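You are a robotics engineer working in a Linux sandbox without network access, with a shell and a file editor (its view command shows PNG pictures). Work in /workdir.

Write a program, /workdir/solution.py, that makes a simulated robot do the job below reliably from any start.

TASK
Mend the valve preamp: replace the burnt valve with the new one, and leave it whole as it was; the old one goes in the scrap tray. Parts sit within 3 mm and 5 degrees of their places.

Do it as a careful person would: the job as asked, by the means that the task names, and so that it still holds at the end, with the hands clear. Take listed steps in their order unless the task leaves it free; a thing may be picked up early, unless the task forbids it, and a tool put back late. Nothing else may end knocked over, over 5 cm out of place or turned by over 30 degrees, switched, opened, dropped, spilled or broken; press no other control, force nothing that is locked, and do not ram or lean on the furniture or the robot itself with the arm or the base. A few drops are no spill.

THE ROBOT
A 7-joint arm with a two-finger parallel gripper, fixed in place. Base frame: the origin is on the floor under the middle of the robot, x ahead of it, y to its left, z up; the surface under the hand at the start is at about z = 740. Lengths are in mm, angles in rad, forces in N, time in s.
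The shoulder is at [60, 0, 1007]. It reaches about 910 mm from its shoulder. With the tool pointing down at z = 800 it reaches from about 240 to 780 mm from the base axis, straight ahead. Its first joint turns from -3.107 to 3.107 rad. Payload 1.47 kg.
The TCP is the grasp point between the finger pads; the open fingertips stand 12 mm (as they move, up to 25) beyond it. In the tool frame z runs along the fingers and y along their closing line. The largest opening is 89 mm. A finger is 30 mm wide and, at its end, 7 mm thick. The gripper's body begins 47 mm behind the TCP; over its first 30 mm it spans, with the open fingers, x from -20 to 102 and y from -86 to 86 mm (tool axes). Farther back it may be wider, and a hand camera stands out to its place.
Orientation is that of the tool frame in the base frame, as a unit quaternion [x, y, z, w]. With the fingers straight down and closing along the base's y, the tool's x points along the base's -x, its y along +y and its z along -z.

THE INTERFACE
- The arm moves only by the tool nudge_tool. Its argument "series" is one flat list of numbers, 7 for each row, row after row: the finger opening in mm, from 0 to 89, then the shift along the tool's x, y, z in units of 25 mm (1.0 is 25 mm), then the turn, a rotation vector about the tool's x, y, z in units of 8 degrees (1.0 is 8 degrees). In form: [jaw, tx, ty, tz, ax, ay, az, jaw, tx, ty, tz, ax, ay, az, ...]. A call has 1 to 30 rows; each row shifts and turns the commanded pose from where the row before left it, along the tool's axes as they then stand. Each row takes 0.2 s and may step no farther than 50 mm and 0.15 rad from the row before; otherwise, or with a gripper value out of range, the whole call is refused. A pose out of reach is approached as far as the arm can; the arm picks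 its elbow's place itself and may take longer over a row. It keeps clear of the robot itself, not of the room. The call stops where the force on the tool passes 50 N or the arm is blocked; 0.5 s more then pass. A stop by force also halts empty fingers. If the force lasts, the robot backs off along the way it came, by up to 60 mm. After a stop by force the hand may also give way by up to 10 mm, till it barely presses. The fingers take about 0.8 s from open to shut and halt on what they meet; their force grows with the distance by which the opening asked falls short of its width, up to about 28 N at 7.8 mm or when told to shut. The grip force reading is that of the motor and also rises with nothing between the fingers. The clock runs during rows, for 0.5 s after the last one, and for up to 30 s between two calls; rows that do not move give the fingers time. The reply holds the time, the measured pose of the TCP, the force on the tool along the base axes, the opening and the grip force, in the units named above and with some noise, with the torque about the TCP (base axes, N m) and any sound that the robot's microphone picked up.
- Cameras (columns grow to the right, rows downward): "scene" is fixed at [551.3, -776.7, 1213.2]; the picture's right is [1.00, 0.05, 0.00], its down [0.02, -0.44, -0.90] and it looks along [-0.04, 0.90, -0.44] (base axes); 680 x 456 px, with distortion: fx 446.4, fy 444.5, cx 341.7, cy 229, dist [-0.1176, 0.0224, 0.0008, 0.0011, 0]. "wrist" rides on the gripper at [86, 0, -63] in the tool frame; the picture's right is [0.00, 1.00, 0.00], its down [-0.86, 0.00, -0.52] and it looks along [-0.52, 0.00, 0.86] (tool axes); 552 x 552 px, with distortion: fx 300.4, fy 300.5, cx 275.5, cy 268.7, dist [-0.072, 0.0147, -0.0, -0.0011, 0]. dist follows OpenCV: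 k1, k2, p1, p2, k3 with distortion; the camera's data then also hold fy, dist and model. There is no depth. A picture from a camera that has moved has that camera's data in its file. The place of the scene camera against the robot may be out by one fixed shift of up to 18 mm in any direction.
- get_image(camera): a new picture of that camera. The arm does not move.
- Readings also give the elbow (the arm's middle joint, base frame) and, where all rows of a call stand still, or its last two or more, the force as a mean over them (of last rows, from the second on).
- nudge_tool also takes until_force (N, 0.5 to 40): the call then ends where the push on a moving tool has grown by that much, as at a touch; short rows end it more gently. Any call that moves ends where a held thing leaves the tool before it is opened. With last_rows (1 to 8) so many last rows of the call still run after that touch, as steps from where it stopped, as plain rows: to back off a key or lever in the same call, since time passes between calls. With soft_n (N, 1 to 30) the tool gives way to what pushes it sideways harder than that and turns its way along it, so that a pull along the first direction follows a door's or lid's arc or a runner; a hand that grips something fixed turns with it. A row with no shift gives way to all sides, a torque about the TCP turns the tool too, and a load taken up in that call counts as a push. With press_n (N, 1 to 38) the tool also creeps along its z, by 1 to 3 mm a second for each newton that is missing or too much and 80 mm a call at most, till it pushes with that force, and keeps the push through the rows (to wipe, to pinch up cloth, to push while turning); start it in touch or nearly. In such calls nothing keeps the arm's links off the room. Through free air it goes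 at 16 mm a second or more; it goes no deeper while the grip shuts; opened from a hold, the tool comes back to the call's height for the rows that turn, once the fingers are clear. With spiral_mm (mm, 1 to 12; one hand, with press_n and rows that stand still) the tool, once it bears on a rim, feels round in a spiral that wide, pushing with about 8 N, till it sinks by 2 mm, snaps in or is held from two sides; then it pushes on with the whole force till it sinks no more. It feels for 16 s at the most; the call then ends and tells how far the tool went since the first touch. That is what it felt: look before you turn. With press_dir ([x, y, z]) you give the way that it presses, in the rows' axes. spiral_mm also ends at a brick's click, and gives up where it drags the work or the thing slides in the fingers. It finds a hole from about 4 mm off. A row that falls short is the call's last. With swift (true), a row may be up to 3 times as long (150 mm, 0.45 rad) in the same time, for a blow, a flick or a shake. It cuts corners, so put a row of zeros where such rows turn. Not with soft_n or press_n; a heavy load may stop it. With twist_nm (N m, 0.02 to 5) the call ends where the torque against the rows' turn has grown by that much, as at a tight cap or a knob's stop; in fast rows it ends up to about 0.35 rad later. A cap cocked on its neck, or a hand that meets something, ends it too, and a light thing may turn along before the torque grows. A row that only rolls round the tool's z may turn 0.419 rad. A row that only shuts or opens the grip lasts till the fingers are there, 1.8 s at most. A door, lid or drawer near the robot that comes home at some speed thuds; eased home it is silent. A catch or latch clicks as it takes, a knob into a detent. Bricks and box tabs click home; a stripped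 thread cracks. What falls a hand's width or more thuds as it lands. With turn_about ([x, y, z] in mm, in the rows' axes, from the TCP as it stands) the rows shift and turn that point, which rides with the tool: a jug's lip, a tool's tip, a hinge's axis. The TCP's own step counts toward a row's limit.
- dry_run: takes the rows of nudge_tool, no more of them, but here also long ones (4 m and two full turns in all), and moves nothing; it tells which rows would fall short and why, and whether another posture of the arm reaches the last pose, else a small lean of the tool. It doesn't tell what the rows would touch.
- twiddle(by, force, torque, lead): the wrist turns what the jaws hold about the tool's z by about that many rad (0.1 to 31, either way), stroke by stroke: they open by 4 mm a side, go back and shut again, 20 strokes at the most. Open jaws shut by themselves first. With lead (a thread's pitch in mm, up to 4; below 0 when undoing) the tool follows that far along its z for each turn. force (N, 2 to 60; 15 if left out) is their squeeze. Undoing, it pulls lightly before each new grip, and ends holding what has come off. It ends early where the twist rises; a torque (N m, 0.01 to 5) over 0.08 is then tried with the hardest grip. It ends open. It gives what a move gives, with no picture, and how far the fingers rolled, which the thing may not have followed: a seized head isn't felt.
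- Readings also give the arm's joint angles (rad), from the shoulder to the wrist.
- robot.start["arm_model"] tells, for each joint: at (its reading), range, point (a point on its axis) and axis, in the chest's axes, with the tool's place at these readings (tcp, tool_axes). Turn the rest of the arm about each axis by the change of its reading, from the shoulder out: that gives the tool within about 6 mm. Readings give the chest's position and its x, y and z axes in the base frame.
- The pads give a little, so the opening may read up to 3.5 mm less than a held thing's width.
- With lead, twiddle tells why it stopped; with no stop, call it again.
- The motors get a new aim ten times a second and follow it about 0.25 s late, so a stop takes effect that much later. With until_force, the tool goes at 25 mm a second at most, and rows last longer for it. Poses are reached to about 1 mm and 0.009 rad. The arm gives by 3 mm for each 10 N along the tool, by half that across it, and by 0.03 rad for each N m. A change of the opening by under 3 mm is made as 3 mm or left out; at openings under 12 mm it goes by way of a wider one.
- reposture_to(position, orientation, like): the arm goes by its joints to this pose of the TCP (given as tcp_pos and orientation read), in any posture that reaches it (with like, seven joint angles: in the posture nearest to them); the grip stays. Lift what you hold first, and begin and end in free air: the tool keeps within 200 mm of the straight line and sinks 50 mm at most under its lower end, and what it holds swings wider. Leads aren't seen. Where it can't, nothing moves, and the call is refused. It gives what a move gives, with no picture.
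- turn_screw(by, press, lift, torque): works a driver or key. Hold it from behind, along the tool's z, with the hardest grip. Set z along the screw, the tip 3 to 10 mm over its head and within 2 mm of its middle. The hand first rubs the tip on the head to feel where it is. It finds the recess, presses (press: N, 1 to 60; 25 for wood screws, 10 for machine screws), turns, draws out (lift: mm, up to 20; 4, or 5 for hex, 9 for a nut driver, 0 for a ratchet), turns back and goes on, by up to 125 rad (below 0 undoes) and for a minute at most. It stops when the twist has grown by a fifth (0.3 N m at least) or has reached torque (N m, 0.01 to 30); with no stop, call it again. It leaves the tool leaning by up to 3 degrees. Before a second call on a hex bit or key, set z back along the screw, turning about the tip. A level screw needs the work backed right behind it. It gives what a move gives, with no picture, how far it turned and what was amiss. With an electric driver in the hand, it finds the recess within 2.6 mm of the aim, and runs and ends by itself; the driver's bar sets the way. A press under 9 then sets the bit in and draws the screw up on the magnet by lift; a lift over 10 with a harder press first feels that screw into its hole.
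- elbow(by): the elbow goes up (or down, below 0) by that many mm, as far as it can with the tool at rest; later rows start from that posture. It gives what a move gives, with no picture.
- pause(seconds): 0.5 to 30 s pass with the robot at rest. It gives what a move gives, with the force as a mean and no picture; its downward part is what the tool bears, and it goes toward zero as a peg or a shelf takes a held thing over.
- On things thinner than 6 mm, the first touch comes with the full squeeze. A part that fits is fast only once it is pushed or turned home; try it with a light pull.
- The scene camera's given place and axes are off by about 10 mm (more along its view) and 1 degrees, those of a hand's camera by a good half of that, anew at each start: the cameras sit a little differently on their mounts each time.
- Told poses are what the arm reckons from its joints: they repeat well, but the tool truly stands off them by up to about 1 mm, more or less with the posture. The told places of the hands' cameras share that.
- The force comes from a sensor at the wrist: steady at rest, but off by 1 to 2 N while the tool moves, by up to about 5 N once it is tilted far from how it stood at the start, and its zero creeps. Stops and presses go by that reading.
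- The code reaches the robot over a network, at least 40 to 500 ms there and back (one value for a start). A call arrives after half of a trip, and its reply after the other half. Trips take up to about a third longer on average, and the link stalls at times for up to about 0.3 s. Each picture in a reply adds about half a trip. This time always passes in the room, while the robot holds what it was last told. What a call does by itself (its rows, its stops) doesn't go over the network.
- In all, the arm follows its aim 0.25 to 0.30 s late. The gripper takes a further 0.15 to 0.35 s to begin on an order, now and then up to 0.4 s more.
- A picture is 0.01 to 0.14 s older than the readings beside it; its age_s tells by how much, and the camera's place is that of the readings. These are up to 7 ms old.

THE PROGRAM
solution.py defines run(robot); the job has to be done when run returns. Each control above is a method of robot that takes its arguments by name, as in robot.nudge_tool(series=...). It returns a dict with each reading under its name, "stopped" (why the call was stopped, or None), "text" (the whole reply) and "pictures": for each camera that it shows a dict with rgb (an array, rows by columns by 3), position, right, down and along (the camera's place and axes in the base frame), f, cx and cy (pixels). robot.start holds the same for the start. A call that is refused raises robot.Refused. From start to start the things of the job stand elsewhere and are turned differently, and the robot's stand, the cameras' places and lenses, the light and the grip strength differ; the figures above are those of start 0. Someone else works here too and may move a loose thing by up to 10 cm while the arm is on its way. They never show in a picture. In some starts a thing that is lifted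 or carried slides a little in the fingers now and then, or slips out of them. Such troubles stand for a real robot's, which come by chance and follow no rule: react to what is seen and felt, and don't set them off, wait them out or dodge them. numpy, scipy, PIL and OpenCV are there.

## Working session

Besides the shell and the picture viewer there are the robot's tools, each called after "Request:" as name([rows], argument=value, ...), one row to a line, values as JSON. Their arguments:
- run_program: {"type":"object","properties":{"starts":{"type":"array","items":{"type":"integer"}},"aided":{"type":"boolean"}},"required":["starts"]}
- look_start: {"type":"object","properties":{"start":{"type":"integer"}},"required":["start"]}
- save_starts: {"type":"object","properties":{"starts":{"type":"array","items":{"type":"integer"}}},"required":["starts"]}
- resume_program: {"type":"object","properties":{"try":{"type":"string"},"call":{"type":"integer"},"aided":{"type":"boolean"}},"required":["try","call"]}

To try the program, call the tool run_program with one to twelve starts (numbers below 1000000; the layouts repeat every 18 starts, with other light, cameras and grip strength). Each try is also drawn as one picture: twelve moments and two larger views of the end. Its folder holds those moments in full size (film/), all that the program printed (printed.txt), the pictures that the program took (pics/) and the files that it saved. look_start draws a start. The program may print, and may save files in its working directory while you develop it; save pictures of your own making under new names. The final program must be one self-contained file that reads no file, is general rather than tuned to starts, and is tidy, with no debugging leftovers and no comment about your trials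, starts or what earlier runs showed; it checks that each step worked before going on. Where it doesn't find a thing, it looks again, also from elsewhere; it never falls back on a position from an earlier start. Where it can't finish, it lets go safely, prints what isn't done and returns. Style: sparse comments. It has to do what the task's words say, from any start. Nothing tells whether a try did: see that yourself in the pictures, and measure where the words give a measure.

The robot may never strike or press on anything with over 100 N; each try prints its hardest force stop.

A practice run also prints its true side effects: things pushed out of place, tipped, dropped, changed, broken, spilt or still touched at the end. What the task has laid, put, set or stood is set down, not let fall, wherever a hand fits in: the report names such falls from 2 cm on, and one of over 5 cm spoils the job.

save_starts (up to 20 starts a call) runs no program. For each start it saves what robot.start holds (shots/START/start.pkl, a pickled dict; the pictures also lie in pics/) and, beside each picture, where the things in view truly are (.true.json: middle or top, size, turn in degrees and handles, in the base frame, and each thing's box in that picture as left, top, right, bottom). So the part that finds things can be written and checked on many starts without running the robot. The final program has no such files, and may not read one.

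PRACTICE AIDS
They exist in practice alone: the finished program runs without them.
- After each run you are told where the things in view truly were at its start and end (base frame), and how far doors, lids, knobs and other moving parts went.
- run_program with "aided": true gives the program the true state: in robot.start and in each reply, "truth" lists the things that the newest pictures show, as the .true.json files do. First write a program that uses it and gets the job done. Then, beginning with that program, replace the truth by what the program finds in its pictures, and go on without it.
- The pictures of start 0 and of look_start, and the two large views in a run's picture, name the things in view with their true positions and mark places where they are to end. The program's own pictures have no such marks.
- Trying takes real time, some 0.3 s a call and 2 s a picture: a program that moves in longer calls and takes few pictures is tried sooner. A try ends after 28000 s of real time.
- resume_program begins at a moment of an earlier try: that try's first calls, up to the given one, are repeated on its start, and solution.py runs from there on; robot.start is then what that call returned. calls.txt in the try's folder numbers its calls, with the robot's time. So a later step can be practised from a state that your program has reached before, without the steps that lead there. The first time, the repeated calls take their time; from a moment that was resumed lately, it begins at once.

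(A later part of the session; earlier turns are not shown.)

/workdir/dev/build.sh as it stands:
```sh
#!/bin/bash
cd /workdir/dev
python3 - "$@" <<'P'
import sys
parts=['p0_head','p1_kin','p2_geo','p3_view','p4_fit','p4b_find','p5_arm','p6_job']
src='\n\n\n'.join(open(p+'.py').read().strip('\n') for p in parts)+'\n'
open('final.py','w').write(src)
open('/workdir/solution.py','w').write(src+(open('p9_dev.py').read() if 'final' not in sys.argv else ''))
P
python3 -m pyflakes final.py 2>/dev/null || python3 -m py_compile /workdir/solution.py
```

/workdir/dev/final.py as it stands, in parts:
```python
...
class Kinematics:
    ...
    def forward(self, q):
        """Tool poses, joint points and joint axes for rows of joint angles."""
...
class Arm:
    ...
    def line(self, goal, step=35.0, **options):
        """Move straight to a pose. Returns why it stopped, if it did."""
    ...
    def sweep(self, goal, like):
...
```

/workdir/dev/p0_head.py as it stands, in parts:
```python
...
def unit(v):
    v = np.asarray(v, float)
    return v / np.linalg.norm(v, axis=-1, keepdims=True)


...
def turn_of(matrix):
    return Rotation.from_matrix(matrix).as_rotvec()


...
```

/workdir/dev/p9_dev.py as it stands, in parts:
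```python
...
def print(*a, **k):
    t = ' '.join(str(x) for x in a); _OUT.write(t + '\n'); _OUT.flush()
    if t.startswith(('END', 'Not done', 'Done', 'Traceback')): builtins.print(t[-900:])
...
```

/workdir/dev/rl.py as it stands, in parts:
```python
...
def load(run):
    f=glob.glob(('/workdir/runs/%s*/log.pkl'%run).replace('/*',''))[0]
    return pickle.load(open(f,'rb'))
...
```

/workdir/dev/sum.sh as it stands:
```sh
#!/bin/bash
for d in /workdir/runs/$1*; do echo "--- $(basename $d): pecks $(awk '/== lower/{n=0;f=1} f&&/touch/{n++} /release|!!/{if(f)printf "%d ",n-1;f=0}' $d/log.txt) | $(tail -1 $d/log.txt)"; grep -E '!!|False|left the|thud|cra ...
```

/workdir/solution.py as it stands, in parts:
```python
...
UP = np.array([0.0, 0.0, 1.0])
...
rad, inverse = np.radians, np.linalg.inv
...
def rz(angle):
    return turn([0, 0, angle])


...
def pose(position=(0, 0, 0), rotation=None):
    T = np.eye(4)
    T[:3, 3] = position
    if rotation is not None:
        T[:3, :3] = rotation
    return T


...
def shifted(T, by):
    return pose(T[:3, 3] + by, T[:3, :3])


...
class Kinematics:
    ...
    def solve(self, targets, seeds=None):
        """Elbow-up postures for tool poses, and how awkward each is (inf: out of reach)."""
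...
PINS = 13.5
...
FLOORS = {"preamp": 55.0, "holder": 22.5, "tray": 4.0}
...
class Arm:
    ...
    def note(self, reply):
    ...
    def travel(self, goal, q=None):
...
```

```bash
cd /workdir; dev/sum.sh 034 120 8; for d in runs/034*; do echo -n "$(grep -c 'heard.*snap' $d/log.txt)/$(grep -c '== push_home' $d/log.txt) "; done
```

```text
--- 034_start10019: pecks 0 1 0 0 0 1 1 0 0  | END t=583 calls 410 pics 51 cpu 67
INJECT drop new valve
      [358] nudge_tool [268.6 385.5 917.5] F [-0.4  0.   0.4] w 17.7 heard None | stopped in row 6: the held thing left 
--- 034_start1010: pecks 0 1 0 0 0 1 1 0  | END t=614 calls 415 pics 57 cpu 73
INJECT drop new valve
      [365] nudge_tool [447.8 126.6 911.5] F [-0.4  0.1  1. ] w 19.9 heard None | stopped in row 1: the held thing left 
--- 034_start11020: pecks 1 0 0 0 1 -1 0  | END t=459 calls 305 pics 41 cpu 59
INJECT drop can
   !! lower(): the can has left the hand
--- 034_start12021: pecks 0 1 0 0 0 1 1 1 1 0 -1  | END t=802 calls 489 pics 68 cpu 77
      [118] nudge_tool [151.7 604.4 959.4] F [-0.2  0.3 -0.1] w 0.0 heard None | stopped in row 2: the held thing left t
   !! pick(cage): the cage has left the hand
INJECT drop cage
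      [453] nudge_tool [ 152.6  604.8 1042.7] F [-0.3  0.6  0.5] w 39.6 heard thud | 
   !! lower(): the cage has left the hand
--- 034_start2011: pecks -1 1 0 0 0 1 1 0 0  | END t=673 calls 413 pics 56 cpu 68
INJECT drop new valve
   !! lower(): the new valve has left the hand
      [86] reposture_to [570.8 171.7 871.7] F [-0.5  3.7  0.6] w 0.0 heard None | the held thing left the tool; the comm
--- 034_start3012: pecks 2 0 0 0 1 1 0 0  | END t=575 calls 391 pics 51 cpu 78
INJECT drop cage
      [94] nudge_tool [ 616.5  110.9 1043.4] F [-0.3  0.1  0.4] w 39.5 heard thud | 
--- 034_start4013: pecks 0 1 0 0 0 1 1 4 0  | END t=697 calls 484 pics 62 cpu 82
      [57] reposture_to [676.1 339.9 923.8] F [ 1.6 -1.9  1.5] w 0.0 heard None | the held thing left the tool; the comm
INJECT drop can
      [184] nudge_tool [493.3  48.5 984.6] F [ 0.2  0.2 -0.2] w 54.3 heard thud | 
--- 034_start5014: pecks 1 0 0 0 1 1 0 0  | END t=585 calls 391 pics 51 cpu 62
INJECT drop old valve
--- 034_start6015: pecks 0 1 0 0 0 -1 -1 -1 -1 -1 -1 -1 -1 -1 -1 -1 -1 -1 -1 -1 -1  | END t=705 calls 370 pics 48 cpu 57
   !! gauge(): nothing bears the new valve
   !! lower(): nothing bears the new valve
   !! gauge(): nothing bears the new valve
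   !! lower(): nothing bears the new valve
   !! gauge(): nothing bears the new valve
   !! lower(): nothing bears the new valve
   !! gauge(): nothing bears the new valve
   !! lower(): nothing bears the new valve
--- 034_start7016: pecks 0 1 0 -1 0 1 0 0 1 0  | END t=715 calls 410 pics 53 cpu 83
INJECT drop can
   !! lower(): the can has left the hand
   confirm(can) False share 0.43 moved [0. 0. 0.] 0.0 [0.1s]
--- 034_start8017: pecks 1 -1 0 0 1 1 0 0 0 1  | END t=804 calls 449 pics 65 cpu 89
INJECT drop cage
   !! lower(): the cage has left the hand
      [324] nudge_tool [624.2 136.2 922.2] F [ 0.4  0.  -0.2] w 0.0 heard None | stopped in row 3: the held thing left t
--- 034_start9018: pecks 1 0 0 -1 1 0 0  | END t=599 calls 381 pics 58 cpu 72
INJECT drop old valve
   !! lower(): the old valve has left the hand
3/3 3/3 3/3 3/3 3/3 3/3 3/3 3/3 0/0 3/3 3/3 3/3 
```

```bash
cd /workdir; cat runs/034_start6015/log.txt | cut -c1-180 | awk '/== find_stripe/{f=1} f' | sed -n 1,62p; echo ...; tail -12 runs/034_start6015/log.txt | cut -c1-180
```

```text
== find_stripe(new valve) t=330 call 200
      [205] picture #28
   confirm(holder) True share 1.00 moved [ 0.1 -0.3 -0. ] 0.0 [0.0s]
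   confirm(new valve) True share 0.94 moved [ 0.5  0.2 -0.4] -0.0 [0.0s]
   stripe 3.2 contrast 0.00
      [208] picture #29
   confirm(holder) True share 1.00 moved [-0.2  0.  -0. ] 0.1 [0.0s]
   confirm(new valve) True share 0.92 moved [-0.1  0.1 -0.4] 0.0 [0.0s]
   stripe 29.3 contrast 0.00
      [211] picture #30
   confirm(holder) True share 1.00 moved [ 0.1  0.1 -0. ] -0.1 [0.0s]
   confirm(new valve) True share 0.94 moved [-1.1  0.6 -0.2] 0.0 [0.0s]
   stripe 116.4 contrast -0.00
   plan(new valve,holder) tilt 24 spin 0 target [296.9 749.4 762.1] yaw -60.1 tilt 0.0 [0.3s]
== pick(new valve) t=351 call 211
      [216] picture #31
   confirm(holder) True share 1.00 moved [ 0.1  0.3 -0. ] 0.1 [0.0s]
   plan(new valve,holder) tilt 24 spin -0 target [297.  749.7 762.1] yaw -60.1 tilt 0.0 [0.1s]
      [230] picture #32
   follow() best 0.85 (first 0.85) moved [-1.1  0.6  0.7] rot [ 0.   0.1 -0. ] middle [298.9 738.5 841.3] | truth [299.0, 739.0, 842.0] yaw 19.0 tilt 34 [0.0s]
   confirm(holder) True share 0.97 moved [1.4 1.  0.1] 0.0 [0.0s]
== lower() t=385 call 230
   !! gauge(): nothing bears the new valve
   !! lower(): nothing bears the new valve
   !! find_stripe(new valve): nothing bears the new valve
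== recover(new valve) t=389 call 232
== stand_up(new valve) t=392 call 233
   plan(new valve,holder) tilt 24 spin -0 target [298.4 750.8 762.2] yaw -75.0 tilt 0.0 [0.1s]
      [239] picture #33
   follow() best 0.83 (first 0.80) moved [-0.2 -0.1 -0. ] rot [-0. -0.  0.] middle [288.3 725.1 865.2] | truth [289.0, 725.0, 866.0] yaw 3.0 tilt 35 [0.6s]
   confirm(holder) True share 1.00 moved [-1.6 -2.1 -0. ] 0.0 [0.0s]
== lower() t=404 call 239
   !! gauge(): nothing bears the new valve
   !! lower(): nothing bears the new valve
   !! stand_up(new valve): nothing bears the new valve
== recover(new valve) t=410 call 241
== set_aside(new valve) t=413 call 242
== stand_up(new valve) t=413 call 242
   plan(new valve,holder) tilt 24 spin -0 target [296.8 748.7 762.2] yaw -60.0 tilt 0.0 [0.1s]
      [248] picture #34
   follow() best 0.85 (first 0.85) moved [-0.1  0.1 -0.1] rot [ 0. -0. -0.] middle [290.7 723.7 864.2] | truth [291.0, 724.0, 865.0] yaw 19.0 tilt 35 [0.0s]
   confirm(holder) True share 1.00 moved [0.  0.4 0.1] -0.1 [0.0s]
== lower() t=424 call 248
   !! gauge(): nothing bears the new valve
   !! lower(): nothing bears the new valve
   !! stand_up(new valve): nothing bears the new valve
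   !! set_aside(new valve): nothing bears the new valve
   !! recover(new valve): nothing bears the new valve
== recover(new valve) t=430 call 250
== set_aside(new valve) t=433 call 251
== stand_up(new valve) t=433 call 251
   plan(new valve,holder) tilt 24 spin -0 target [296.9 749.1 762.3] yaw -60.0 tilt 0.0 [0.1s]
      [257] picture #35
   follow() best 0.86 (first 0.86) moved [ 1.7  0.1 -1.7] rot [ 0.  -0.1 -0. ] middle [291.6 725.5 864. ] | truth [293.0, 726.0, 866.0] yaw 17.0 tilt 34 [0.0s]
   confirm(holder) True share 1.00 moved [-0.1  0.1  0.1] 0.0 [0.0s]
== lower() t=444 call 257
   !! gauge(): nothing bears the new valve
   !! lower(): nothing bears the new valve
   !! stand_up(new valve): nothing bears the new valve
   !! set_aside(new valve): nothing bears the new valve
   !! recover(new valve): nothing bears the new valve
== recover(new valve) t=450 call 259
...
== stand_up(new valve) t=678 call 358
   plan(new valve,holder) tilt 23 spin -0 target [296.7 748.8 762.3] yaw -75.0 tilt 0.0 [0.1s]
      [365] picture #47
   follow() best 0.84 (first 0.83) moved [-0.1  0.1 -0.1] rot [ 0.   0.1 -0. ] middle [287.  722.2 861.8] | truth [288.0, 722.0, 864.0] yaw -6.0 tilt 33 [0.6s]
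   confirm(holder) True share 1.00 moved [-0.1 -0.  -0. ] 0.0 [0.0s]
== lower() t=691 call 365
   !! gauge(): nothing bears the new valve
   !! lower(): nothing bears the new valve
   !! stand_up(new valve): nothing bears the new valve
   !! set_aside(new valve): nothing bears the new valve
      [368] nudge_tool [319.1 735.  821.4] F [ 0.3  0.8 -0.1] w 28.1 heard None | stopped in row 9: touch; the commanded pose now li
END t=705 calls 370 pics 48 cpu 57
```

```bash
cd /workdir; sed -n 212,242p runs/034_start6015/calls.txt | tr '\n' ';'; cat > /tmp/v.py <<'P'
import sys,glob; sys.path.insert(0,'/workdir/dev')
from rl import *
L=load('034_start6015')
for i in (31,32,33,34):
    e=L[i]; print(i,e['tool'][:3,3],'z',e['tool'][:3,2],'x',e['tool'][:3,0], 'axis', (e['tool']@e['in_hand'])[:3,2] if e['held'] else '')
P
python3 /tmp/v.py; cat dev/p1_kin.py; ls runs/034_start6015; python3 -c "
import pickle,glob
s=pickle.load(open(glob.glob('/workdir/shots/*/start.pkl')[0],'rb')); print([j['range'] for j in s['arm_model']['joints']] if 'joints' in s['arm_model'] else s['arm_model'])"
```

```text
212 352.4 s nudge_tool;213 357.9 s reposture_to;214 359.1 s nudge_tool;215 360.4 s pause;216 360.6 s get_image;217 361.8 s nudge_tool;218 363.8 s nudge_tool;219 364.8 s nudge_tool;220 365.7 s nudge_tool;221 367.3 s nudge_tool;222 369.6 s nudge_tool;223 371.7 s nudge_tool;224 375.6 s nudge_tool;225 379.2 s nudge_tool;226 380.7 s nudge_tool;227 382.5 s nudge_tool;228 383.4 s nudge_tool;229 384.7 s pause;230 384.9 s get_image;231 386.3 s nudge_tool;232 388.7 s nudge_tool;233 392.0 s nudge_tool;234 396.1 s nudge_tool;235 398.3 s nudge_tool;236 400.3 s nudge_tool;237 402.3 s nudge_tool;238 403.6 s pause;239 403.9 s get_image;240 405.9 s nudge_tool;241 410.1 s nudge_tool;242 413.4 s nudge_tool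;31 [288.1 746.  850.6] z [ 0.36  0.2  -0.91] x [-0.79 -0.46 -0.41] axis 
32 [297.7 731.6 866.3] z [ 0.02  0.21 -0.98] x [0.75 0.64 0.15] axis [-0.32 -0.46  0.83]
33 [288.3 716.2 889.7] z [-0.04  0.31 -0.95] x [0.89 0.45 0.11] axis [-0.33 -0.46  0.82]
34 [289.5 716.7 889.3] z [ 0.02  0.22 -0.97] x [0.75 0.64 0.16] axis [-0.33 -0.46  0.82]
# ---------------------------------------------------------------- kinematics

class Kinematics:
    def __init__(self, start):
        model = start["arm_model"]
        chest = pose(start["chest position"], np.array(start["chest axes"]).T)
        self.at = np.array(model["at"])
        self.low, self.high = np.array(model["range"]).T
        self.points = carry(chest, model["point"])
        self.axes = unit(np.array(model["axis"]) @ chest[:3, :3].T)
        self.tool = chest @ pose(model["tcp"], turn(turn_of(np.array(model["tool_axes"]).T)))
        self.shoulder = self.points[1]

    def forward(self, q):
        """Tool poses, joint points and joint axes for rows of joint angles."""
        n = len(q)
        R, t = np.tile(np.eye(3), (n, 1, 1)), np.zeros((n, 3))
        points, axes = np.empty((n, 7, 3)), np.empty((n, 7, 3))
        for j in range(7):
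            points[:, j], axes[:, j] = R @ self.points[j] + t, R @ self.axes[j]
            R = R @ turn(np.outer(q[:, j] - self.at[j], self.axes[j]))
            t = points[:, j] - R @ self.points[j]
        T = np.tile(np.eye(4), (n, 1, 1))
        T[:, :3, :3], T[:, :3, 3] = R, t
        return T @ self.tool, points, axes

    def solve(self, targets, seeds=None):
        """Elbow-up postures for tool poses, and how awkward each is (inf: out of reach)."""
        targets = np.asarray(targets)
        n = len(targets)
        if seeds is None:
            wrist = targets[:, :3, 3] - 240 * targets[:, :3, 2] - self.shoulder
            q = np.tile([0.0, 0.1, 0.0, 1.7, 0.0, 1.3, 0.0], (n, 1))
            q[:, 0] = heading(wrist.T)
        else:
            q = np.array(np.broadcast_to(seeds, (n, 7)))
        for i in range(30):
            T, points, axes = self.forward(q)
            error = np.hstack([(targets[:, :3, 3] - T[:, :3, 3]) / 300,
                               turn_of(targets[:, :3, :3] @ T[:, :3, :3].transpose(0, 2, 1))])
            if i == 0 and seeds is None:
                local = T[:, :3, :3].transpose(0, 2, 1) @ targets[:, :3, :3]
                q[:, 6] = np.arctan2(local[:, 1, 0] - local[:, 0, 1], local[:, 0, 0] + local[:, 1, 1])
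                continue
            J = np.concatenate([np.cross(axes, T[:, None, :3, 3] - points) / 300, axes], 2)
            J[:, 2] = 0
            normal = J @ J.transpose(0, 2, 1) + np.eye(7) * 2e-3
            step = np.linalg.solve(normal, J @ error[..., None])[..., 0]
            q += step / np.maximum(1, np.abs(step).max(1, keepdims=True) / 0.5)
            q[:, :6] = np.clip(q[:, :6], self.low[:6], self.high[:6])
            q[:, 6] = wrap(q[:, 6])
        room = np.minimum(q - self.low, self.high - q).min(1)
        stretch = np.linalg.norm(points[:, 5] - self.shoulder, axis=1)
        cost = (np.maximum(0, 0.7 - room) * 3 + np.maximum(0, stretch - 640) / 40
                + np.maximum(0, 0.6 - np.abs(q[:, 5])) * 3 + np.maximum(0, np.abs(q[:, 4]) - 1.0))
        cost[(np.linalg.norm(error, axis=1) > 4e-3) | (room < 0.15)] = np.inf
        return q, cost


calls.txt
film
film.png
log.pkl
log.txt
pics
printed.txt
solution.py
{'at': [0.57648, 0.0199, 0.05777, 1.84778, -0.0014, 1.27426, -2.50682], 'range': [[-3.05433, 3.05433], [-2.02458, 2.05949], [-3.05433, 3.05433], [-0.05236, 3.15905], [-3.05433, 3.05433], [-1.65806, 3.10669], [-3.05433, 3.05433]], 'point': [[60.0, 0.0, 0.0], [60.0, 0.0, 0.0], [64.9, 3.2, 292.9], [107.1, 34.3, 291.9], [389.2, 241.8, 265.9], [389.2, 241.8, 265.9], [450.4, 286.9, 168.9]], 'axis': [[0.0, 0.0, 1.0], [-0.5451, 0.8383, 0.0], [0.0166, 0.0108, 0.9998], [-0.5927, 0.8054, 0.0011], [0.7701, 0.567, -0.2924], [-0.593, 0.8052, -0.0002], [0.0, -0.0002, -1.0]], 'slides': [False, False, False, False, False, False, False], 'tcp': [450.4, 286.9, 19.1], 'tool_axes': [[-1.0, 0.0, 0.0], [0.0, 1.0, -0.0002], [0.0, -0.0002, -1.0]]}
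```

```bash
cd /workdir; dev/build.sh final; python3 - <<'P'
import sys; sys.path.insert(0,'/workdir/dev')
from rl import *
L=load('034_start6015'); e=L[32]
src='''

THINGS = %r
IN_HAND = %r
class Spy:
    def __init__(s, robot): s.r = robot
    def __getattr__(s, k):
        f = getattr(s.r, k)
        if not callable(f) or k == 'Refused': return f
        def call(**kw):
            try: o = f(**kw)
            except s.r.Refused as x:
                print(k, 'REFUSED', x, np.round(kw.get('like', 0), 2), np.round(kw.get('position', 0))); raise
            print(k, np.array(o['tcp_pos']), np.array(o['joint angles']), o['stopped'], '|', [l for l in o['text'].split('\\n') if not l.split(':')[0].strip() in ('time','tcp_pos','orientation','force','moment','width','grip_force','joint angles','elbow','chest position','chest axes')])
            return o
        return call
def run(robot):
    np.set_printoptions(precision=2, suppress=True)
    print(list(robot.start.keys()), robot.start['joint angles'])
    st = dict(robot.start)
    arm = Arm.__new__(Arm); arm.robot = Spy(robot); arm.sounds = ""; arm.jaw = 0.0
    arm.kin = Kinematics(st); arm.things = {k: np.array(v) for k, v in THINGS.items()}; arm.held = 'new valve'; arm.in_hand = np.array(IN_HAND)
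    arm.note(robot.start); arm.aim = arm.tool.copy()
    target = pose(arm.things['holder'][:3, 3] + FLOORS['holder'] * UP, rz(rad(-60.1)))
    goal = shifted(target @ inverse(arm.in_hand), (PINS + 28) * UP)
    print('goal', goal[:3, 3], goal[:3, 2], arm.kin.solve([goal]))
    arm.travel(goal)
    print('tool', arm.tool[:3, 3], arm.tool[:3, 2])
''' % ({k:np.round(v,6).tolist() for k,v in e['things'].items()}, e['in_hand'].tolist())
open('/workdir/solution.py','a').write(src)
P
```

```text
(no output)
```

Request:
resume_program(try="034_start6015", call=223, aided=true)

```text
start 6015: the program ran to its end; ended at 386 s after 6 calls; force stops 0; side effects: valve is still touched; picture: runs/035_start6015/film.png
truly, at the start (base frame, mm): valve preamp middle [369.0, 527.0, 792.0], turned -46.0 degrees; new valve middle [194.0, 710.0, 755.0], turned 72.0 degrees; shield can middle [326.0, 555.0, 843.0], turned -46.0 degrees; guard cage middle [326.0, 555.0, 855.0], turned -46.0 degrees; scrap tray top [639.0, 385.0, 744.0], turned -30.0 degrees; scrap tray middle [639.0, 385.0, 752.0], turned -30.0 degrees
truly, at the end (base frame, mm): valve preamp middle [369.0, 527.0, 792.0], turned -46.0 degrees; new valve middle [298.0, 751.0, 831.0], turned -76.0 degrees; shield can middle [256.0, 404.0, 783.0], turned -46.0 degrees; guard cage middle [615.0, 84.0, 801.0], turned -46.0 degrees; burnt valve middle [634.0, 383.0, 759.0], turned 49.0 degrees; scrap tray top [639.0, 385.0, 744.0], turned -30.0 degrees; valve holder middle [297.0, 749.0, 751.0], turned -45.0 degrees; preamp leaflet middle [631.0, 846.0, 873.0], turned -29.0 degrees
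['stopped', 'text', 'time', 'tcp_pos', 'orientation', 'force', 'moment', 'width', 'grip_force', 'joint angles', 'elbow', "joints allow a turn about the tool's z of", 'chest position', 'chest axes', 'truth', 'pictures', 'arm_model'] [1.351, 1.121, 0.002, 0.747, -0.36, 1.016, -2.164]
goal [301.1  742.59 854.46] [-0.2   0.36 -0.91] (array([[1.17, 1.2 , 0.  , 0.6 , 0.37, 1.11, 2.09]]), array([0.28]))
nudge_tool [287.3 745.1 893.9] [ 1.35  1.1   0.01  0.67 -0.35  1.11 -2.2 ] None | ["joints allow a turn about the tool's z of: [5.411, -0.873]"]
reposture_to REFUSED it found no way there; nothing moved [1.17 1.2  0.   0.6  0.37 1.11 2.09] [301. 743. 854.]
nudge_tool [291.2 741.2 877.4] [ 1.32  1.11 -0.03  0.68 -0.13  1.08 -1.13] None | ["joints allow a turn about the tool's z of: [4.363, -1.92]"]
nudge_tool [293.3 739.6 863.8] [ 1.3   1.14 -0.1   0.65  0.12  1.09 -0.08] None | ["joints allow a turn about the tool's z of: [3.316, -3.142]"]
nudge_tool [296.5 740.9 856.8] [1.2  1.17 0.05 0.62 0.14 1.1  1.04] None | ["joints allow a turn about the tool's z of: [2.094, -4.189]"]
nudge_tool [301.6 743.  854.6] [1.09 1.19 0.25 0.63 0.12 1.07 2.16] None | ["joints allow a turn about the tool's z of: [0.873, -5.411]"]
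tool [301.6 743.  854.6] [-0.2   0.36 -0.91]
```

```bash
cd /workdir; cp solution.py /tmp/exp.py; cat > solution.py <<'P'
def run(robot):
    print(robot.start['stopped'], '|', robot.start['text'][:700].replace('\n', '; '))
P
```

```text
(no output)
```

Request:
resume_program(try="034_start6015", call=224, aided=true)

```text
start 6015: the program ran to its end; ended at 374 s after 0 calls; force stops 0; side effects: valve is still touched; picture: runs/036_start6015/film.png
truly, at the start (base frame, mm): valve preamp middle [369.0, 527.0, 792.0], turned -46.0 degrees; new valve middle [194.0, 710.0, 755.0], turned 72.0 degrees; shield can middle [326.0, 555.0, 843.0], turned -46.0 degrees; guard cage middle [326.0, 555.0, 855.0], turned -46.0 degrees; scrap tray top [639.0, 385.0, 744.0], turned -30.0 degrees; scrap tray middle [639.0, 385.0, 752.0], turned -30.0 degrees
truly, at the end (base frame, mm): valve preamp middle [369.0, 527.0, 792.0], turned -46.0 degrees; new valve middle [301.0, 747.0, 831.0], turned 132.0 degrees; shield can middle [256.0, 404.0, 783.0], turned -46.0 degrees; guard cage middle [615.0, 84.0, 801.0], turned -46.0 degrees; burnt valve middle [634.0, 383.0, 759.0], turned 49.0 degrees; scrap tray top [639.0, 385.0, 744.0], turned -30.0 degrees; valve holder middle [297.0, 749.0, 751.0], turned -45.0 degrees; preamp leaflet middle [631.0, 846.0, 873.0], turned -29.0 degrees
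None | time: 373.9; tcp_pos: [296.8, 741.0, 855.2]; orientation: [0.331, 0.931, 0.137, 0.073]; force: [-0.2, 0.5, -1.0]; moment: [-0.05, -0.08, -0.04]; width: 28.5; grip_force: 27.7; joint angles: [1.326, 1.145, -0.059, 0.675, -0.127, 1.059, -1.103]; elbow: [133.1, 279.0, 1080.1]; joints allow a turn about the tool's z of: [4.363, -2.094]; chest position: [-0.1, 0.1, 1006.9]; chest axes: [[1.0, 0.0, 0.0], [0.0, 1.0, 0.0], [0.0, 0.0, 1.0]]
```

Request:
resume_program(try="034_start6015", call=226, aided=true)

```text
start 6015: the program ran to its end; ended at 380 s after 0 calls; force stops 0; side effects: valve is still touched; picture: runs/037_start6015/film.png
truly, at the start (base frame, mm): valve preamp middle [369.0, 527.0, 792.0], turned -46.0 degrees; new valve middle [194.0, 710.0, 755.0], turned 72.0 degrees; shield can middle [326.0, 555.0, 843.0], turned -46.0 degrees; guard cage middle [326.0, 555.0, 855.0], turned -46.0 degrees; scrap tray top [639.0, 385.0, 744.0], turned -30.0 degrees; scrap tray middle [639.0, 385.0, 752.0], turned -30.0 degrees
truly, at the end (base frame, mm): valve preamp middle [369.0, 527.0, 792.0], turned -46.0 degrees; new valve middle [302.0, 745.0, 842.0], turned 25.0 degrees; shield can middle [256.0, 404.0, 783.0], turned -46.0 degrees; guard cage middle [615.0, 84.0, 801.0], turned -46.0 degrees; burnt valve middle [634.0, 383.0, 759.0], turned 49.0 degrees; scrap tray top [639.0, 385.0, 744.0], turned -30.0 degrees; valve holder middle [297.0, 749.0, 751.0], turned -45.0 degrees; preamp leaflet middle [631.0, 846.0, 873.0], turned -29.0 degrees
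None | time: 379.9; tcp_pos: [300.4, 737.0, 866.3]; orientation: [0.908, 0.401, 0.059, -0.106]; force: [0.2, 0.7, -1.1]; moment: [-0.07, 0.01, -0.04]; width: 28.5; grip_force: 27.7; joint angles: [1.154, 1.321, 0.539, 0.34, -0.483, 1.285, 0.489]; elbow: [155.1, 281.0, 1036.1]; out of reach, approached as far as the arm can: row 5 (row 5: the arm is stretched; short by 2.0 mm and 0.052 rad); joints allow a turn about the tool's z of: [2.618, -3.491]; chest position: [-0.1, 0.1, 1006.9]; chest axes: [[1.0, 0.0, 0.0], [0.0, 1.0, 0.0], [0.0, 0.0, 1.0]]
```

```bash
cd /workdir; python3 - <<'P'
s=open('/tmp/exp.py').read()
head=s[:s.index("    arm.travel(goal)\n    print('tool'")]
open('/tmp/head.py','w').write(head)
open('/workdir/solution.py','w').write(head+'''    print([k for k in robot.start if 'reach' in k])
    def show(): print('   off', arm.tool[:3, 3] - arm.aim[:3, 3], np.degrees(turn_of(arm.tool[:3, :3] @ arm.aim[:3, :3].T)))
    arm.line(arm.aim); show()
    arm.line(shifted(arm.aim, -25 * unit([0.3, 0.95, 0]))); show()
    arm.line(shifted(arm.aim, 20 * UP)); show()
    q, = arm.kin.solve([goal])[0]
    for like in (q,):
        arm.sweep(goal, like); show()
''')
P
```

```text
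(no output)
```

Request:
resume_program(try="034_start6015", call=226, aided=true)

```text
start 6015: the program ran to its end; ended at 392 s after 8 calls; force stops 0; side effects: valve is still touched; picture: runs/038_start6015/film.png
truly, at the start (base frame, mm): valve preamp middle [369.0, 527.0, 792.0], turned -46.0 degrees; new valve middle [194.0, 710.0, 755.0], turned 72.0 degrees; shield can middle [326.0, 555.0, 843.0], turned -46.0 degrees; guard cage middle [326.0, 555.0, 855.0], turned -46.0 degrees; scrap tray top [639.0, 385.0, 744.0], turned -30.0 degrees; scrap tray middle [639.0, 385.0, 752.0], turned -30.0 degrees
truly, at the end (base frame, mm): valve preamp middle [369.0, 527.0, 792.0], turned -46.0 degrees; new valve middle [297.0, 751.0, 832.0], turned -76.0 degrees; shield can middle [256.0, 404.0, 783.0], turned -46.0 degrees; guard cage middle [615.0, 84.0, 801.0], turned -46.0 degrees; burnt valve middle [634.0, 383.0, 759.0], turned 49.0 degrees; scrap tray top [639.0, 385.0, 744.0], turned -30.0 degrees; valve holder middle [297.0, 749.0, 751.0], turned -45.0 degrees; preamp leaflet middle [631.0, 846.0, 873.0], turned -29.0 degrees
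['stopped', 'text', 'time', 'tcp_pos', 'orientation', 'force', 'moment', 'width', 'grip_force', 'joint angles', 'elbow', 'out of reach, approached as far as the arm can', "joints allow a turn about the tool's z of", 'chest position', 'chest axes', 'truth', 'pictures', 'arm_model'] [1.154, 1.321, 0.539, 0.34, -0.483, 1.285, 0.489]
goal [301.1  742.59 854.46] [-0.2   0.36 -0.91] (array([[1.17, 1.2 , 0.  , 0.6 , 0.37, 1.11, 2.09]]), array([0.28]))
['out of reach, approached as far as the arm can']
nudge_tool [300.3 737.2 866.4] [ 1.14  1.3   0.54  0.39 -0.48  1.26  0.5 ] None | ['mean force: [0.17, 0.52, -0.89]', "joints allow a turn about the tool's z of: [2.618, -3.491]"]
   off [-0.1  0.2  0.1] [-0.01 -0.01  0.1 ]
nudge_tool [292.4 713.5 866.8] [ 0.95  1.04  0.6   0.95 -0.52  1.04  0.62] None | ["joints allow a turn about the tool's z of: [2.618, -3.84]"]
   off [-0.47  0.34  0.5 ] [ 0.21 -0.14 -0.23]
nudge_tool [292.7 713.9 887.2] [ 0.96  1.02  0.6   0.91 -0.51  1.09  0.61] None | ["joints allow a turn about the tool's z of: [2.618, -3.84]"]
   off [-0.17  0.74  0.9 ] [ 0.21 -0.14 -0.23]
reposture_to REFUSED it found no way there; nothing moved [1.17 1.2  0.   0.6  0.37 1.11 2.09] [301. 743. 854.]
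nudge_tool [301.3 714.1 866.3] [ 0.98  1.09  0.55  0.82 -0.39  1.11  1.01] None | ["joints allow a turn about the tool's z of: [2.269, -4.189]"]
nudge_tool [306.4 718.2 854.3] [ 1.    1.15  0.5   0.73 -0.27  1.12  1.42] None | ["joints allow a turn about the tool's z of: [1.745, -4.538]"]
nudge_tool [306.8 728.4 850.1] [ 1.01  1.18  0.46  0.69 -0.16  1.09  1.82] None | ["joints allow a turn about the tool's z of: [1.396, -5.061]"]
nudge_tool [301.3 742.9 855.7] [ 1.04  1.23  0.42  0.59 -0.06  1.09  2.21] None | ["joints allow a turn about the tool's z of: [0.873, -5.411]"]
   off [0.2  0.31 1.24] [0.12 0.   0.07]
```

```bash
cd /workdir; cp /tmp/head.py solution.py; cat >> solution.py <<'P'
    q, = arm.kin.solve([goal])[0]; q0 = arm.joints.copy()
    def go(s):
        like = q0 + (q - q0) * s; T = arm.kin.forward(like[None])[0][0]
        try: arm.note(arm.robot.reposture_to(position=T[:3, 3].tolist(), like=like.tolist(), orientation=Rotation.from_matrix(T[:3, :3]).as_quat().tolist())); return True
        except robot.Refused: return False
    for s in (1, 0.85, 0.7, 0.5, 0.3, 0.15):
        print(s)
        if go(s): break
    print('rest'); go(1)
    print('back'); go(0)
P
```

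```text
(no output)
```

Request:
resume_program(try="034_start6015", call=223, aided=true)

```text
start 6015: the program ran to its end; ended at 376 s after 8 calls; force stops 0; side effects: valve is still touched; picture: runs/039_start6015/film.png
truly, at the start (base frame, mm): valve preamp middle [369.0, 527.0, 792.0], turned -46.0 degrees; new valve middle [194.0, 710.0, 755.0], turned 72.0 degrees; shield can middle [326.0, 555.0, 843.0], turned -46.0 degrees; guard cage middle [326.0, 555.0, 855.0], turned -46.0 degrees; scrap tray top [639.0, 385.0, 744.0], turned -30.0 degrees; scrap tray middle [639.0, 385.0, 752.0], turned -30.0 degrees
truly, at the end (base frame, mm): valve preamp middle [369.0, 527.0, 792.0], turned -46.0 degrees; new valve middle [294.0, 750.0, 828.0], turned -166.0 degrees; shield can middle [256.0, 404.0, 783.0], turned -46.0 degrees; guard cage middle [615.0, 84.0, 801.0], turned -46.0 degrees; burnt valve middle [634.0, 383.0, 759.0], turned 49.0 degrees; scrap tray top [639.0, 385.0, 744.0], turned -30.0 degrees; valve holder middle [297.0, 749.0, 751.0], turned -45.0 degrees; preamp leaflet middle [631.0, 846.0, 873.0], turned -29.0 degrees
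['stopped', 'text', 'time', 'tcp_pos', 'orientation', 'force', 'moment', 'width', 'grip_force', 'joint angles', 'elbow', "joints allow a turn about the tool's z of", 'chest position', 'chest axes', 'truth', 'pictures', 'arm_model'] [1.351, 1.121, 0.002, 0.747, -0.36, 1.016, -2.164]
goal [301.1  742.59 854.46] [-0.2   0.36 -0.91] (array([[1.17, 1.2 , 0.  , 0.6 , 0.37, 1.11, 2.09]]), array([0.28]))
1
reposture_to REFUSED it found no way there; nothing moved [1.17 1.2  0.   0.6  0.37 1.11 2.09] [301. 743. 854.]
0.85
reposture_to REFUSED it found no way there; nothing moved [1.2  1.19 0.   0.62 0.26 1.09 1.45] [299. 740. 848.]
0.7
reposture_to REFUSED it found no way there; nothing moved [1.22 1.17 0.   0.64 0.15 1.08 0.82] [297. 739. 844.]
0.5
reposture_to REFUSED it found no way there; nothing moved [ 1.26  1.16  0.    0.67  0.01  1.06 -0.04] [295. 738. 842.]
0.3
reposture_to REFUSED it found no way there; nothing moved [ 1.3   1.14  0.    0.7  -0.14  1.04 -0.89] [293. 739. 843.]
0.15
reposture_to [290.5 741.7 845.8] [ 1.34  1.13 -0.04  0.72 -0.21  1.03 -1.54] None | []
rest
reposture_to REFUSED it found no way there; nothing moved [1.17 1.2  0.   0.6  0.37 1.11 2.09] [301. 743. 854.]
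back
reposture_to [286.5 745.1 851.3] [ 1.35  1.13  0.02  0.73 -0.38  1.03 -2.16] None | []
```

```bash
cd /workdir; cp /tmp/head.py solution.py; cat >> solution.py <<'P'
    arm.robot = robot
    def go(T, like):
        try: arm.note(robot.reposture_to(position=T[:3, 3].tolist(), orientation=Rotation.from_matrix(T[:3, :3]).as_quat().tolist(), **({} if like is None else dict(like=like.tolist())))); arm.aim = T.copy(); return arm.joints
        except robot.Refused as x: return str(x)
    a0 = arm.aim.copy()
    for h in (0, 20, 40, 80):
        arm.line(shifted(a0, h * UP)); T = shifted(goal, h * UP); (q,), c = arm.kin.solve([T])
        r = go(T, q); print(h, q, c, r)
        if not isinstance(r, str): print('  back', go(shifted(a0, h * UP), arm.kin.solve([shifted(a0, h * UP)])[0][0]))
    arm.line(a0)
    for d in (20, 50, 100, 160):
        by = -d * unit([0.3, 0.95, 0]) + 120 * UP
        arm.line(shifted(arm.aim, (a0[2, 3] + 120 - arm.aim[2, 3]) * UP)); arm.line(shifted(a0, by)); T = shifted(goal, by); (q,), c = arm.kin.solve([T])
        r = go(T, q); print('in', d, q, c, r)
        if not isinstance(r, str): print('  back', go(shifted(a0, by), arm.kin.solve([shifted(a0, by)])[0][0]))
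P
```

```text
(no output)
```

Request:
resume_program(try="034_start6015", call=223, aided=true)

```text
start 6015: the program ran to its end; ended at 389 s after 21 calls; force stops 0; side effects: valve is still touched; picture: runs/040_start6015/film.png
truly, at the start (base frame, mm): valve preamp middle [369.0, 527.0, 792.0], turned -46.0 degrees; new valve middle [194.0, 710.0, 755.0], turned 72.0 degrees; shield can middle [326.0, 555.0, 843.0], turned -46.0 degrees; guard cage middle [326.0, 555.0, 855.0], turned -46.0 degrees; scrap tray top [639.0, 385.0, 744.0], turned -30.0 degrees; scrap tray middle [639.0, 385.0, 752.0], turned -30.0 degrees
truly, at the end (base frame, mm): valve preamp middle [369.0, 527.0, 792.0], turned -46.0 degrees; new valve middle [247.0, 594.0, 918.0], turned -166.0 degrees; shield can middle [256.0, 404.0, 783.0], turned -46.0 degrees; guard cage middle [615.0, 84.0, 801.0], turned -46.0 degrees; burnt valve middle [634.0, 383.0, 759.0], turned 49.0 degrees; scrap tray top [639.0, 385.0, 744.0], turned -30.0 degrees; valve holder middle [297.0, 749.0, 751.0], turned -45.0 degrees
['stopped', 'text', 'time', 'tcp_pos', 'orientation', 'force', 'moment', 'width', 'grip_force', 'joint angles', 'elbow', "joints allow a turn about the tool's z of", 'chest position', 'chest axes', 'truth', 'pictures', 'arm_model'] [1.351, 1.121, 0.002, 0.747, -0.36, 1.016, -2.164]
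goal [301.1  742.59 854.46] [-0.2   0.36 -0.91] (array([[1.17, 1.2 , 0.  , 0.6 , 0.37, 1.11, 2.09]]), array([0.28]))
0 [1.17 1.2  0.   0.6  0.37 1.11 2.09] [0.28] it found no way there; nothing moved
20 [1.17 1.21 0.   0.53 0.36 1.17 2.11] [0.55] it found no way there; nothing moved
40 [1.16 1.25 0.   0.39 0.35 1.25 2.15] [0.98] it found no way there; nothing moved
80 [1.16 1.13 0.   0.5  0.35 1.26 2.15] [inf] it found no way there; nothing moved
in 20 [1.16 1.04 0.   0.54 0.35 1.31 2.16] [0.49] it found no way there; nothing moved
in 50 [1.16 0.77 0.   1.01 0.37 1.13 2.09] [0.] it found no way there; nothing moved
in 100 [1.16 0.54 0.   1.38 0.4  1.   2.03] [0.] it found no way there; nothing moved
in 160 [1.16 0.33 0.   1.7  0.43 0.9  1.97] [0.] it found no way there; nothing moved
```

```bash
cd /workdir; cp /tmp/head.py solution.py; cat >> solution.py <<'P'
    arm.robot = robot; arm.jaw = arm.width
    def go(like):
        like = np.array(like); T = arm.kin.forward(like[None])[0][0]
        try: arm.note(robot.reposture_to(position=T[:3, 3].tolist(), orientation=Rotation.from_matrix(T[:3, :3]).as_quat().tolist(), like=like.tolist())); arm.aim = T.copy(); return arm.joints
        except robot.Refused as x: return str(x)
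    arm.line(shifted(arm.aim, 60 * UP - 100 * unit([0.3, 0.95, 0])))
    a = np.array([1.35, 0.33, 0, 1.7, -0.4, 0.9, -2.16])
    for q7 in (-2.16, -1.5, -0.9, 0, 1, 2):
        print(go(a), '->', q7, go([*a[:6], q7]))
    print(go(a), '->', go([1.16, 0.33, 0, 1.7, 0.43, 0.9, 1.97]))
P
cp solution.py /tmp/e2.py
```

```text
(no output)
```

Request:
resume_program(try="034_start6015", call=211, aided=true)

```text
start 6015: the program ran to its end; ended at 400 s after 15 calls; force stops 0; side effects: none; picture: runs/041_start6015/film.png
truly, at the start (base frame, mm): valve preamp middle [369.0, 527.0, 792.0], turned -46.0 degrees; new valve middle [194.0, 710.0, 755.0], turned 72.0 degrees; shield can middle [326.0, 555.0, 843.0], turned -46.0 degrees; guard cage middle [326.0, 555.0, 855.0], turned -46.0 degrees; scrap tray top [639.0, 385.0, 744.0], turned -30.0 degrees; scrap tray middle [639.0, 385.0, 752.0], turned -30.0 degrees
truly, at the end (base frame, mm): valve preamp middle [369.0, 527.0, 792.0], turned -46.0 degrees; new valve middle [296.0, 749.0, 788.0], turned -166.0 degrees; shield can middle [256.0, 404.0, 783.0], turned -46.0 degrees; guard cage middle [615.0, 84.0, 801.0], turned -46.0 degrees; burnt valve middle [634.0, 383.0, 759.0], turned 49.0 degrees; scrap tray top [639.0, 385.0, 744.0], turned -30.0 degrees; valve holder middle [297.0, 750.0, 751.0], turned -45.0 degrees
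['stopped', 'text', 'time', 'tcp_pos', 'orientation', 'force', 'moment', 'width', 'grip_force', 'joint angles', 'elbow', 'chest position', 'chest axes', 'taken', 'truth', 'pictures', 'arm_model'] [1.054, 1.047, -0.047, 0.663, 0.391, 1.337, 1.813]
goal [301.1  742.59 854.46] [-0.2   0.36 -0.91] (array([[1.17, 1.2 , 0.  , 0.6 , 0.37, 1.11, 2.09]]), array([0.28]))
[ 1.27  0.33  0.09  1.7  -0.44  0.92 -2.13] -> -2.16 [ 1.27  0.33  0.09  1.7  -0.44  0.92 -2.13]
[ 1.27  0.33  0.09  1.7  -0.44  0.92 -2.13] -> -1.5 [ 1.32  0.33  0.03  1.7  -0.41  0.91 -1.49]
[ 1.3   0.33  0.06  1.7  -0.42  0.9  -2.15] -> -0.9 [ 1.35  0.33  0.    1.7  -0.4   0.9  -0.9 ]
[ 1.26  0.33  0.1   1.7  -0.44  0.91 -2.13] -> 0 [ 1.37  0.33 -0.02  1.7  -0.4   0.9   0.  ]
[ 1.29  0.33  0.07  1.7  -0.43  0.91 -2.14] -> 1 [ 1.33  0.33  0.02  1.7  -0.41  0.9   1.  ]
[ 1.31  0.33  0.05  1.71 -0.42  0.9  -2.15] -> 2 [ 1.33  0.33  0.02  1.7  -0.4   0.9   2.  ]
[ 1.31  0.33  0.05  1.7  -0.42  0.9  -2.15] -> [1.14 0.33 0.02 1.71 0.43 0.9  1.97]
```

```bash
cd /workdir; sed -i 's/arm.jaw = arm.width$/arm.jaw = 0.0/' solution.py
```

```text
(no output)
```

Request:
resume_program(try="034_start6015", call=223, aided=true)

```text
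start 6015: the program ran to its end; ended at 411 s after 15 calls; force stops 0; side effects: valve is still touched; picture: runs/042_start6015/film.png
truly, at the start (base frame, mm): valve preamp middle [369.0, 527.0, 792.0], turned -46.0 degrees; new valve middle [194.0, 710.0, 755.0], turned 72.0 degrees; shield can middle [326.0, 555.0, 843.0], turned -46.0 degrees; guard cage middle [326.0, 555.0, 855.0], turned -46.0 degrees; scrap tray top [639.0, 385.0, 744.0], turned -30.0 degrees; scrap tray middle [639.0, 385.0, 752.0], turned -30.0 degrees
truly, at the end (base frame, mm): valve preamp middle [369.0, 527.0, 792.0], turned -46.0 degrees; new valve middle [255.0, 591.0, 944.0], turned -168.0 degrees; shield can middle [256.0, 404.0, 783.0], turned -46.0 degrees; guard cage middle [615.0, 84.0, 801.0], turned -46.0 degrees; burnt valve middle [634.0, 383.0, 759.0], turned 49.0 degrees; scrap tray top [639.0, 385.0, 744.0], turned -30.0 degrees; valve holder middle [297.0, 749.0, 751.0], turned -45.0 degrees
['stopped', 'text', 'time', 'tcp_pos', 'orientation', 'force', 'moment', 'width', 'grip_force', 'joint angles', 'elbow', "joints allow a turn about the tool's z of", 'chest position', 'chest axes', 'truth', 'pictures', 'arm_model'] [1.351, 1.121, 0.002, 0.747, -0.36, 1.016, -2.164]
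goal [301.1  742.59 854.46] [-0.2   0.36 -0.91] (array([[1.17, 1.2 , 0.  , 0.6 , 0.37, 1.11, 2.09]]), array([0.28]))
[ 1.31  0.33  0.05  1.7  -0.41  0.9  -2.15] -> -2.16 [ 1.31  0.33  0.05  1.7  -0.41  0.9  -2.15]
[ 1.31  0.33  0.05  1.7  -0.41  0.9  -2.15] -> -1.5 [ 1.36  0.33 -0.02  1.71 -0.4   0.89 -1.5 ]
[ 1.28  0.33  0.09  1.7  -0.44  0.91 -2.14] -> -0.9 [ 1.33  0.33  0.02  1.7  -0.41  0.9  -0.9 ]
[ 1.31  0.33  0.05  1.7  -0.42  0.91 -2.15] -> 0 [ 1.36  0.33 -0.02  1.7  -0.39  0.9  -0.01]
[ 1.3   0.33  0.05  1.7  -0.42  0.9  -2.14] -> 1 [ 1.34  0.33  0.01  1.7  -0.4   0.9   1.  ]
[ 1.3   0.33  0.06  1.7  -0.42  0.91 -2.15] -> 2 [ 1.38  0.33 -0.04  1.7  -0.39  0.89  2.  ]
[ 1.3   0.33  0.06  1.7  -0.42  0.9  -2.15] -> it found no way there; nothing moved
```

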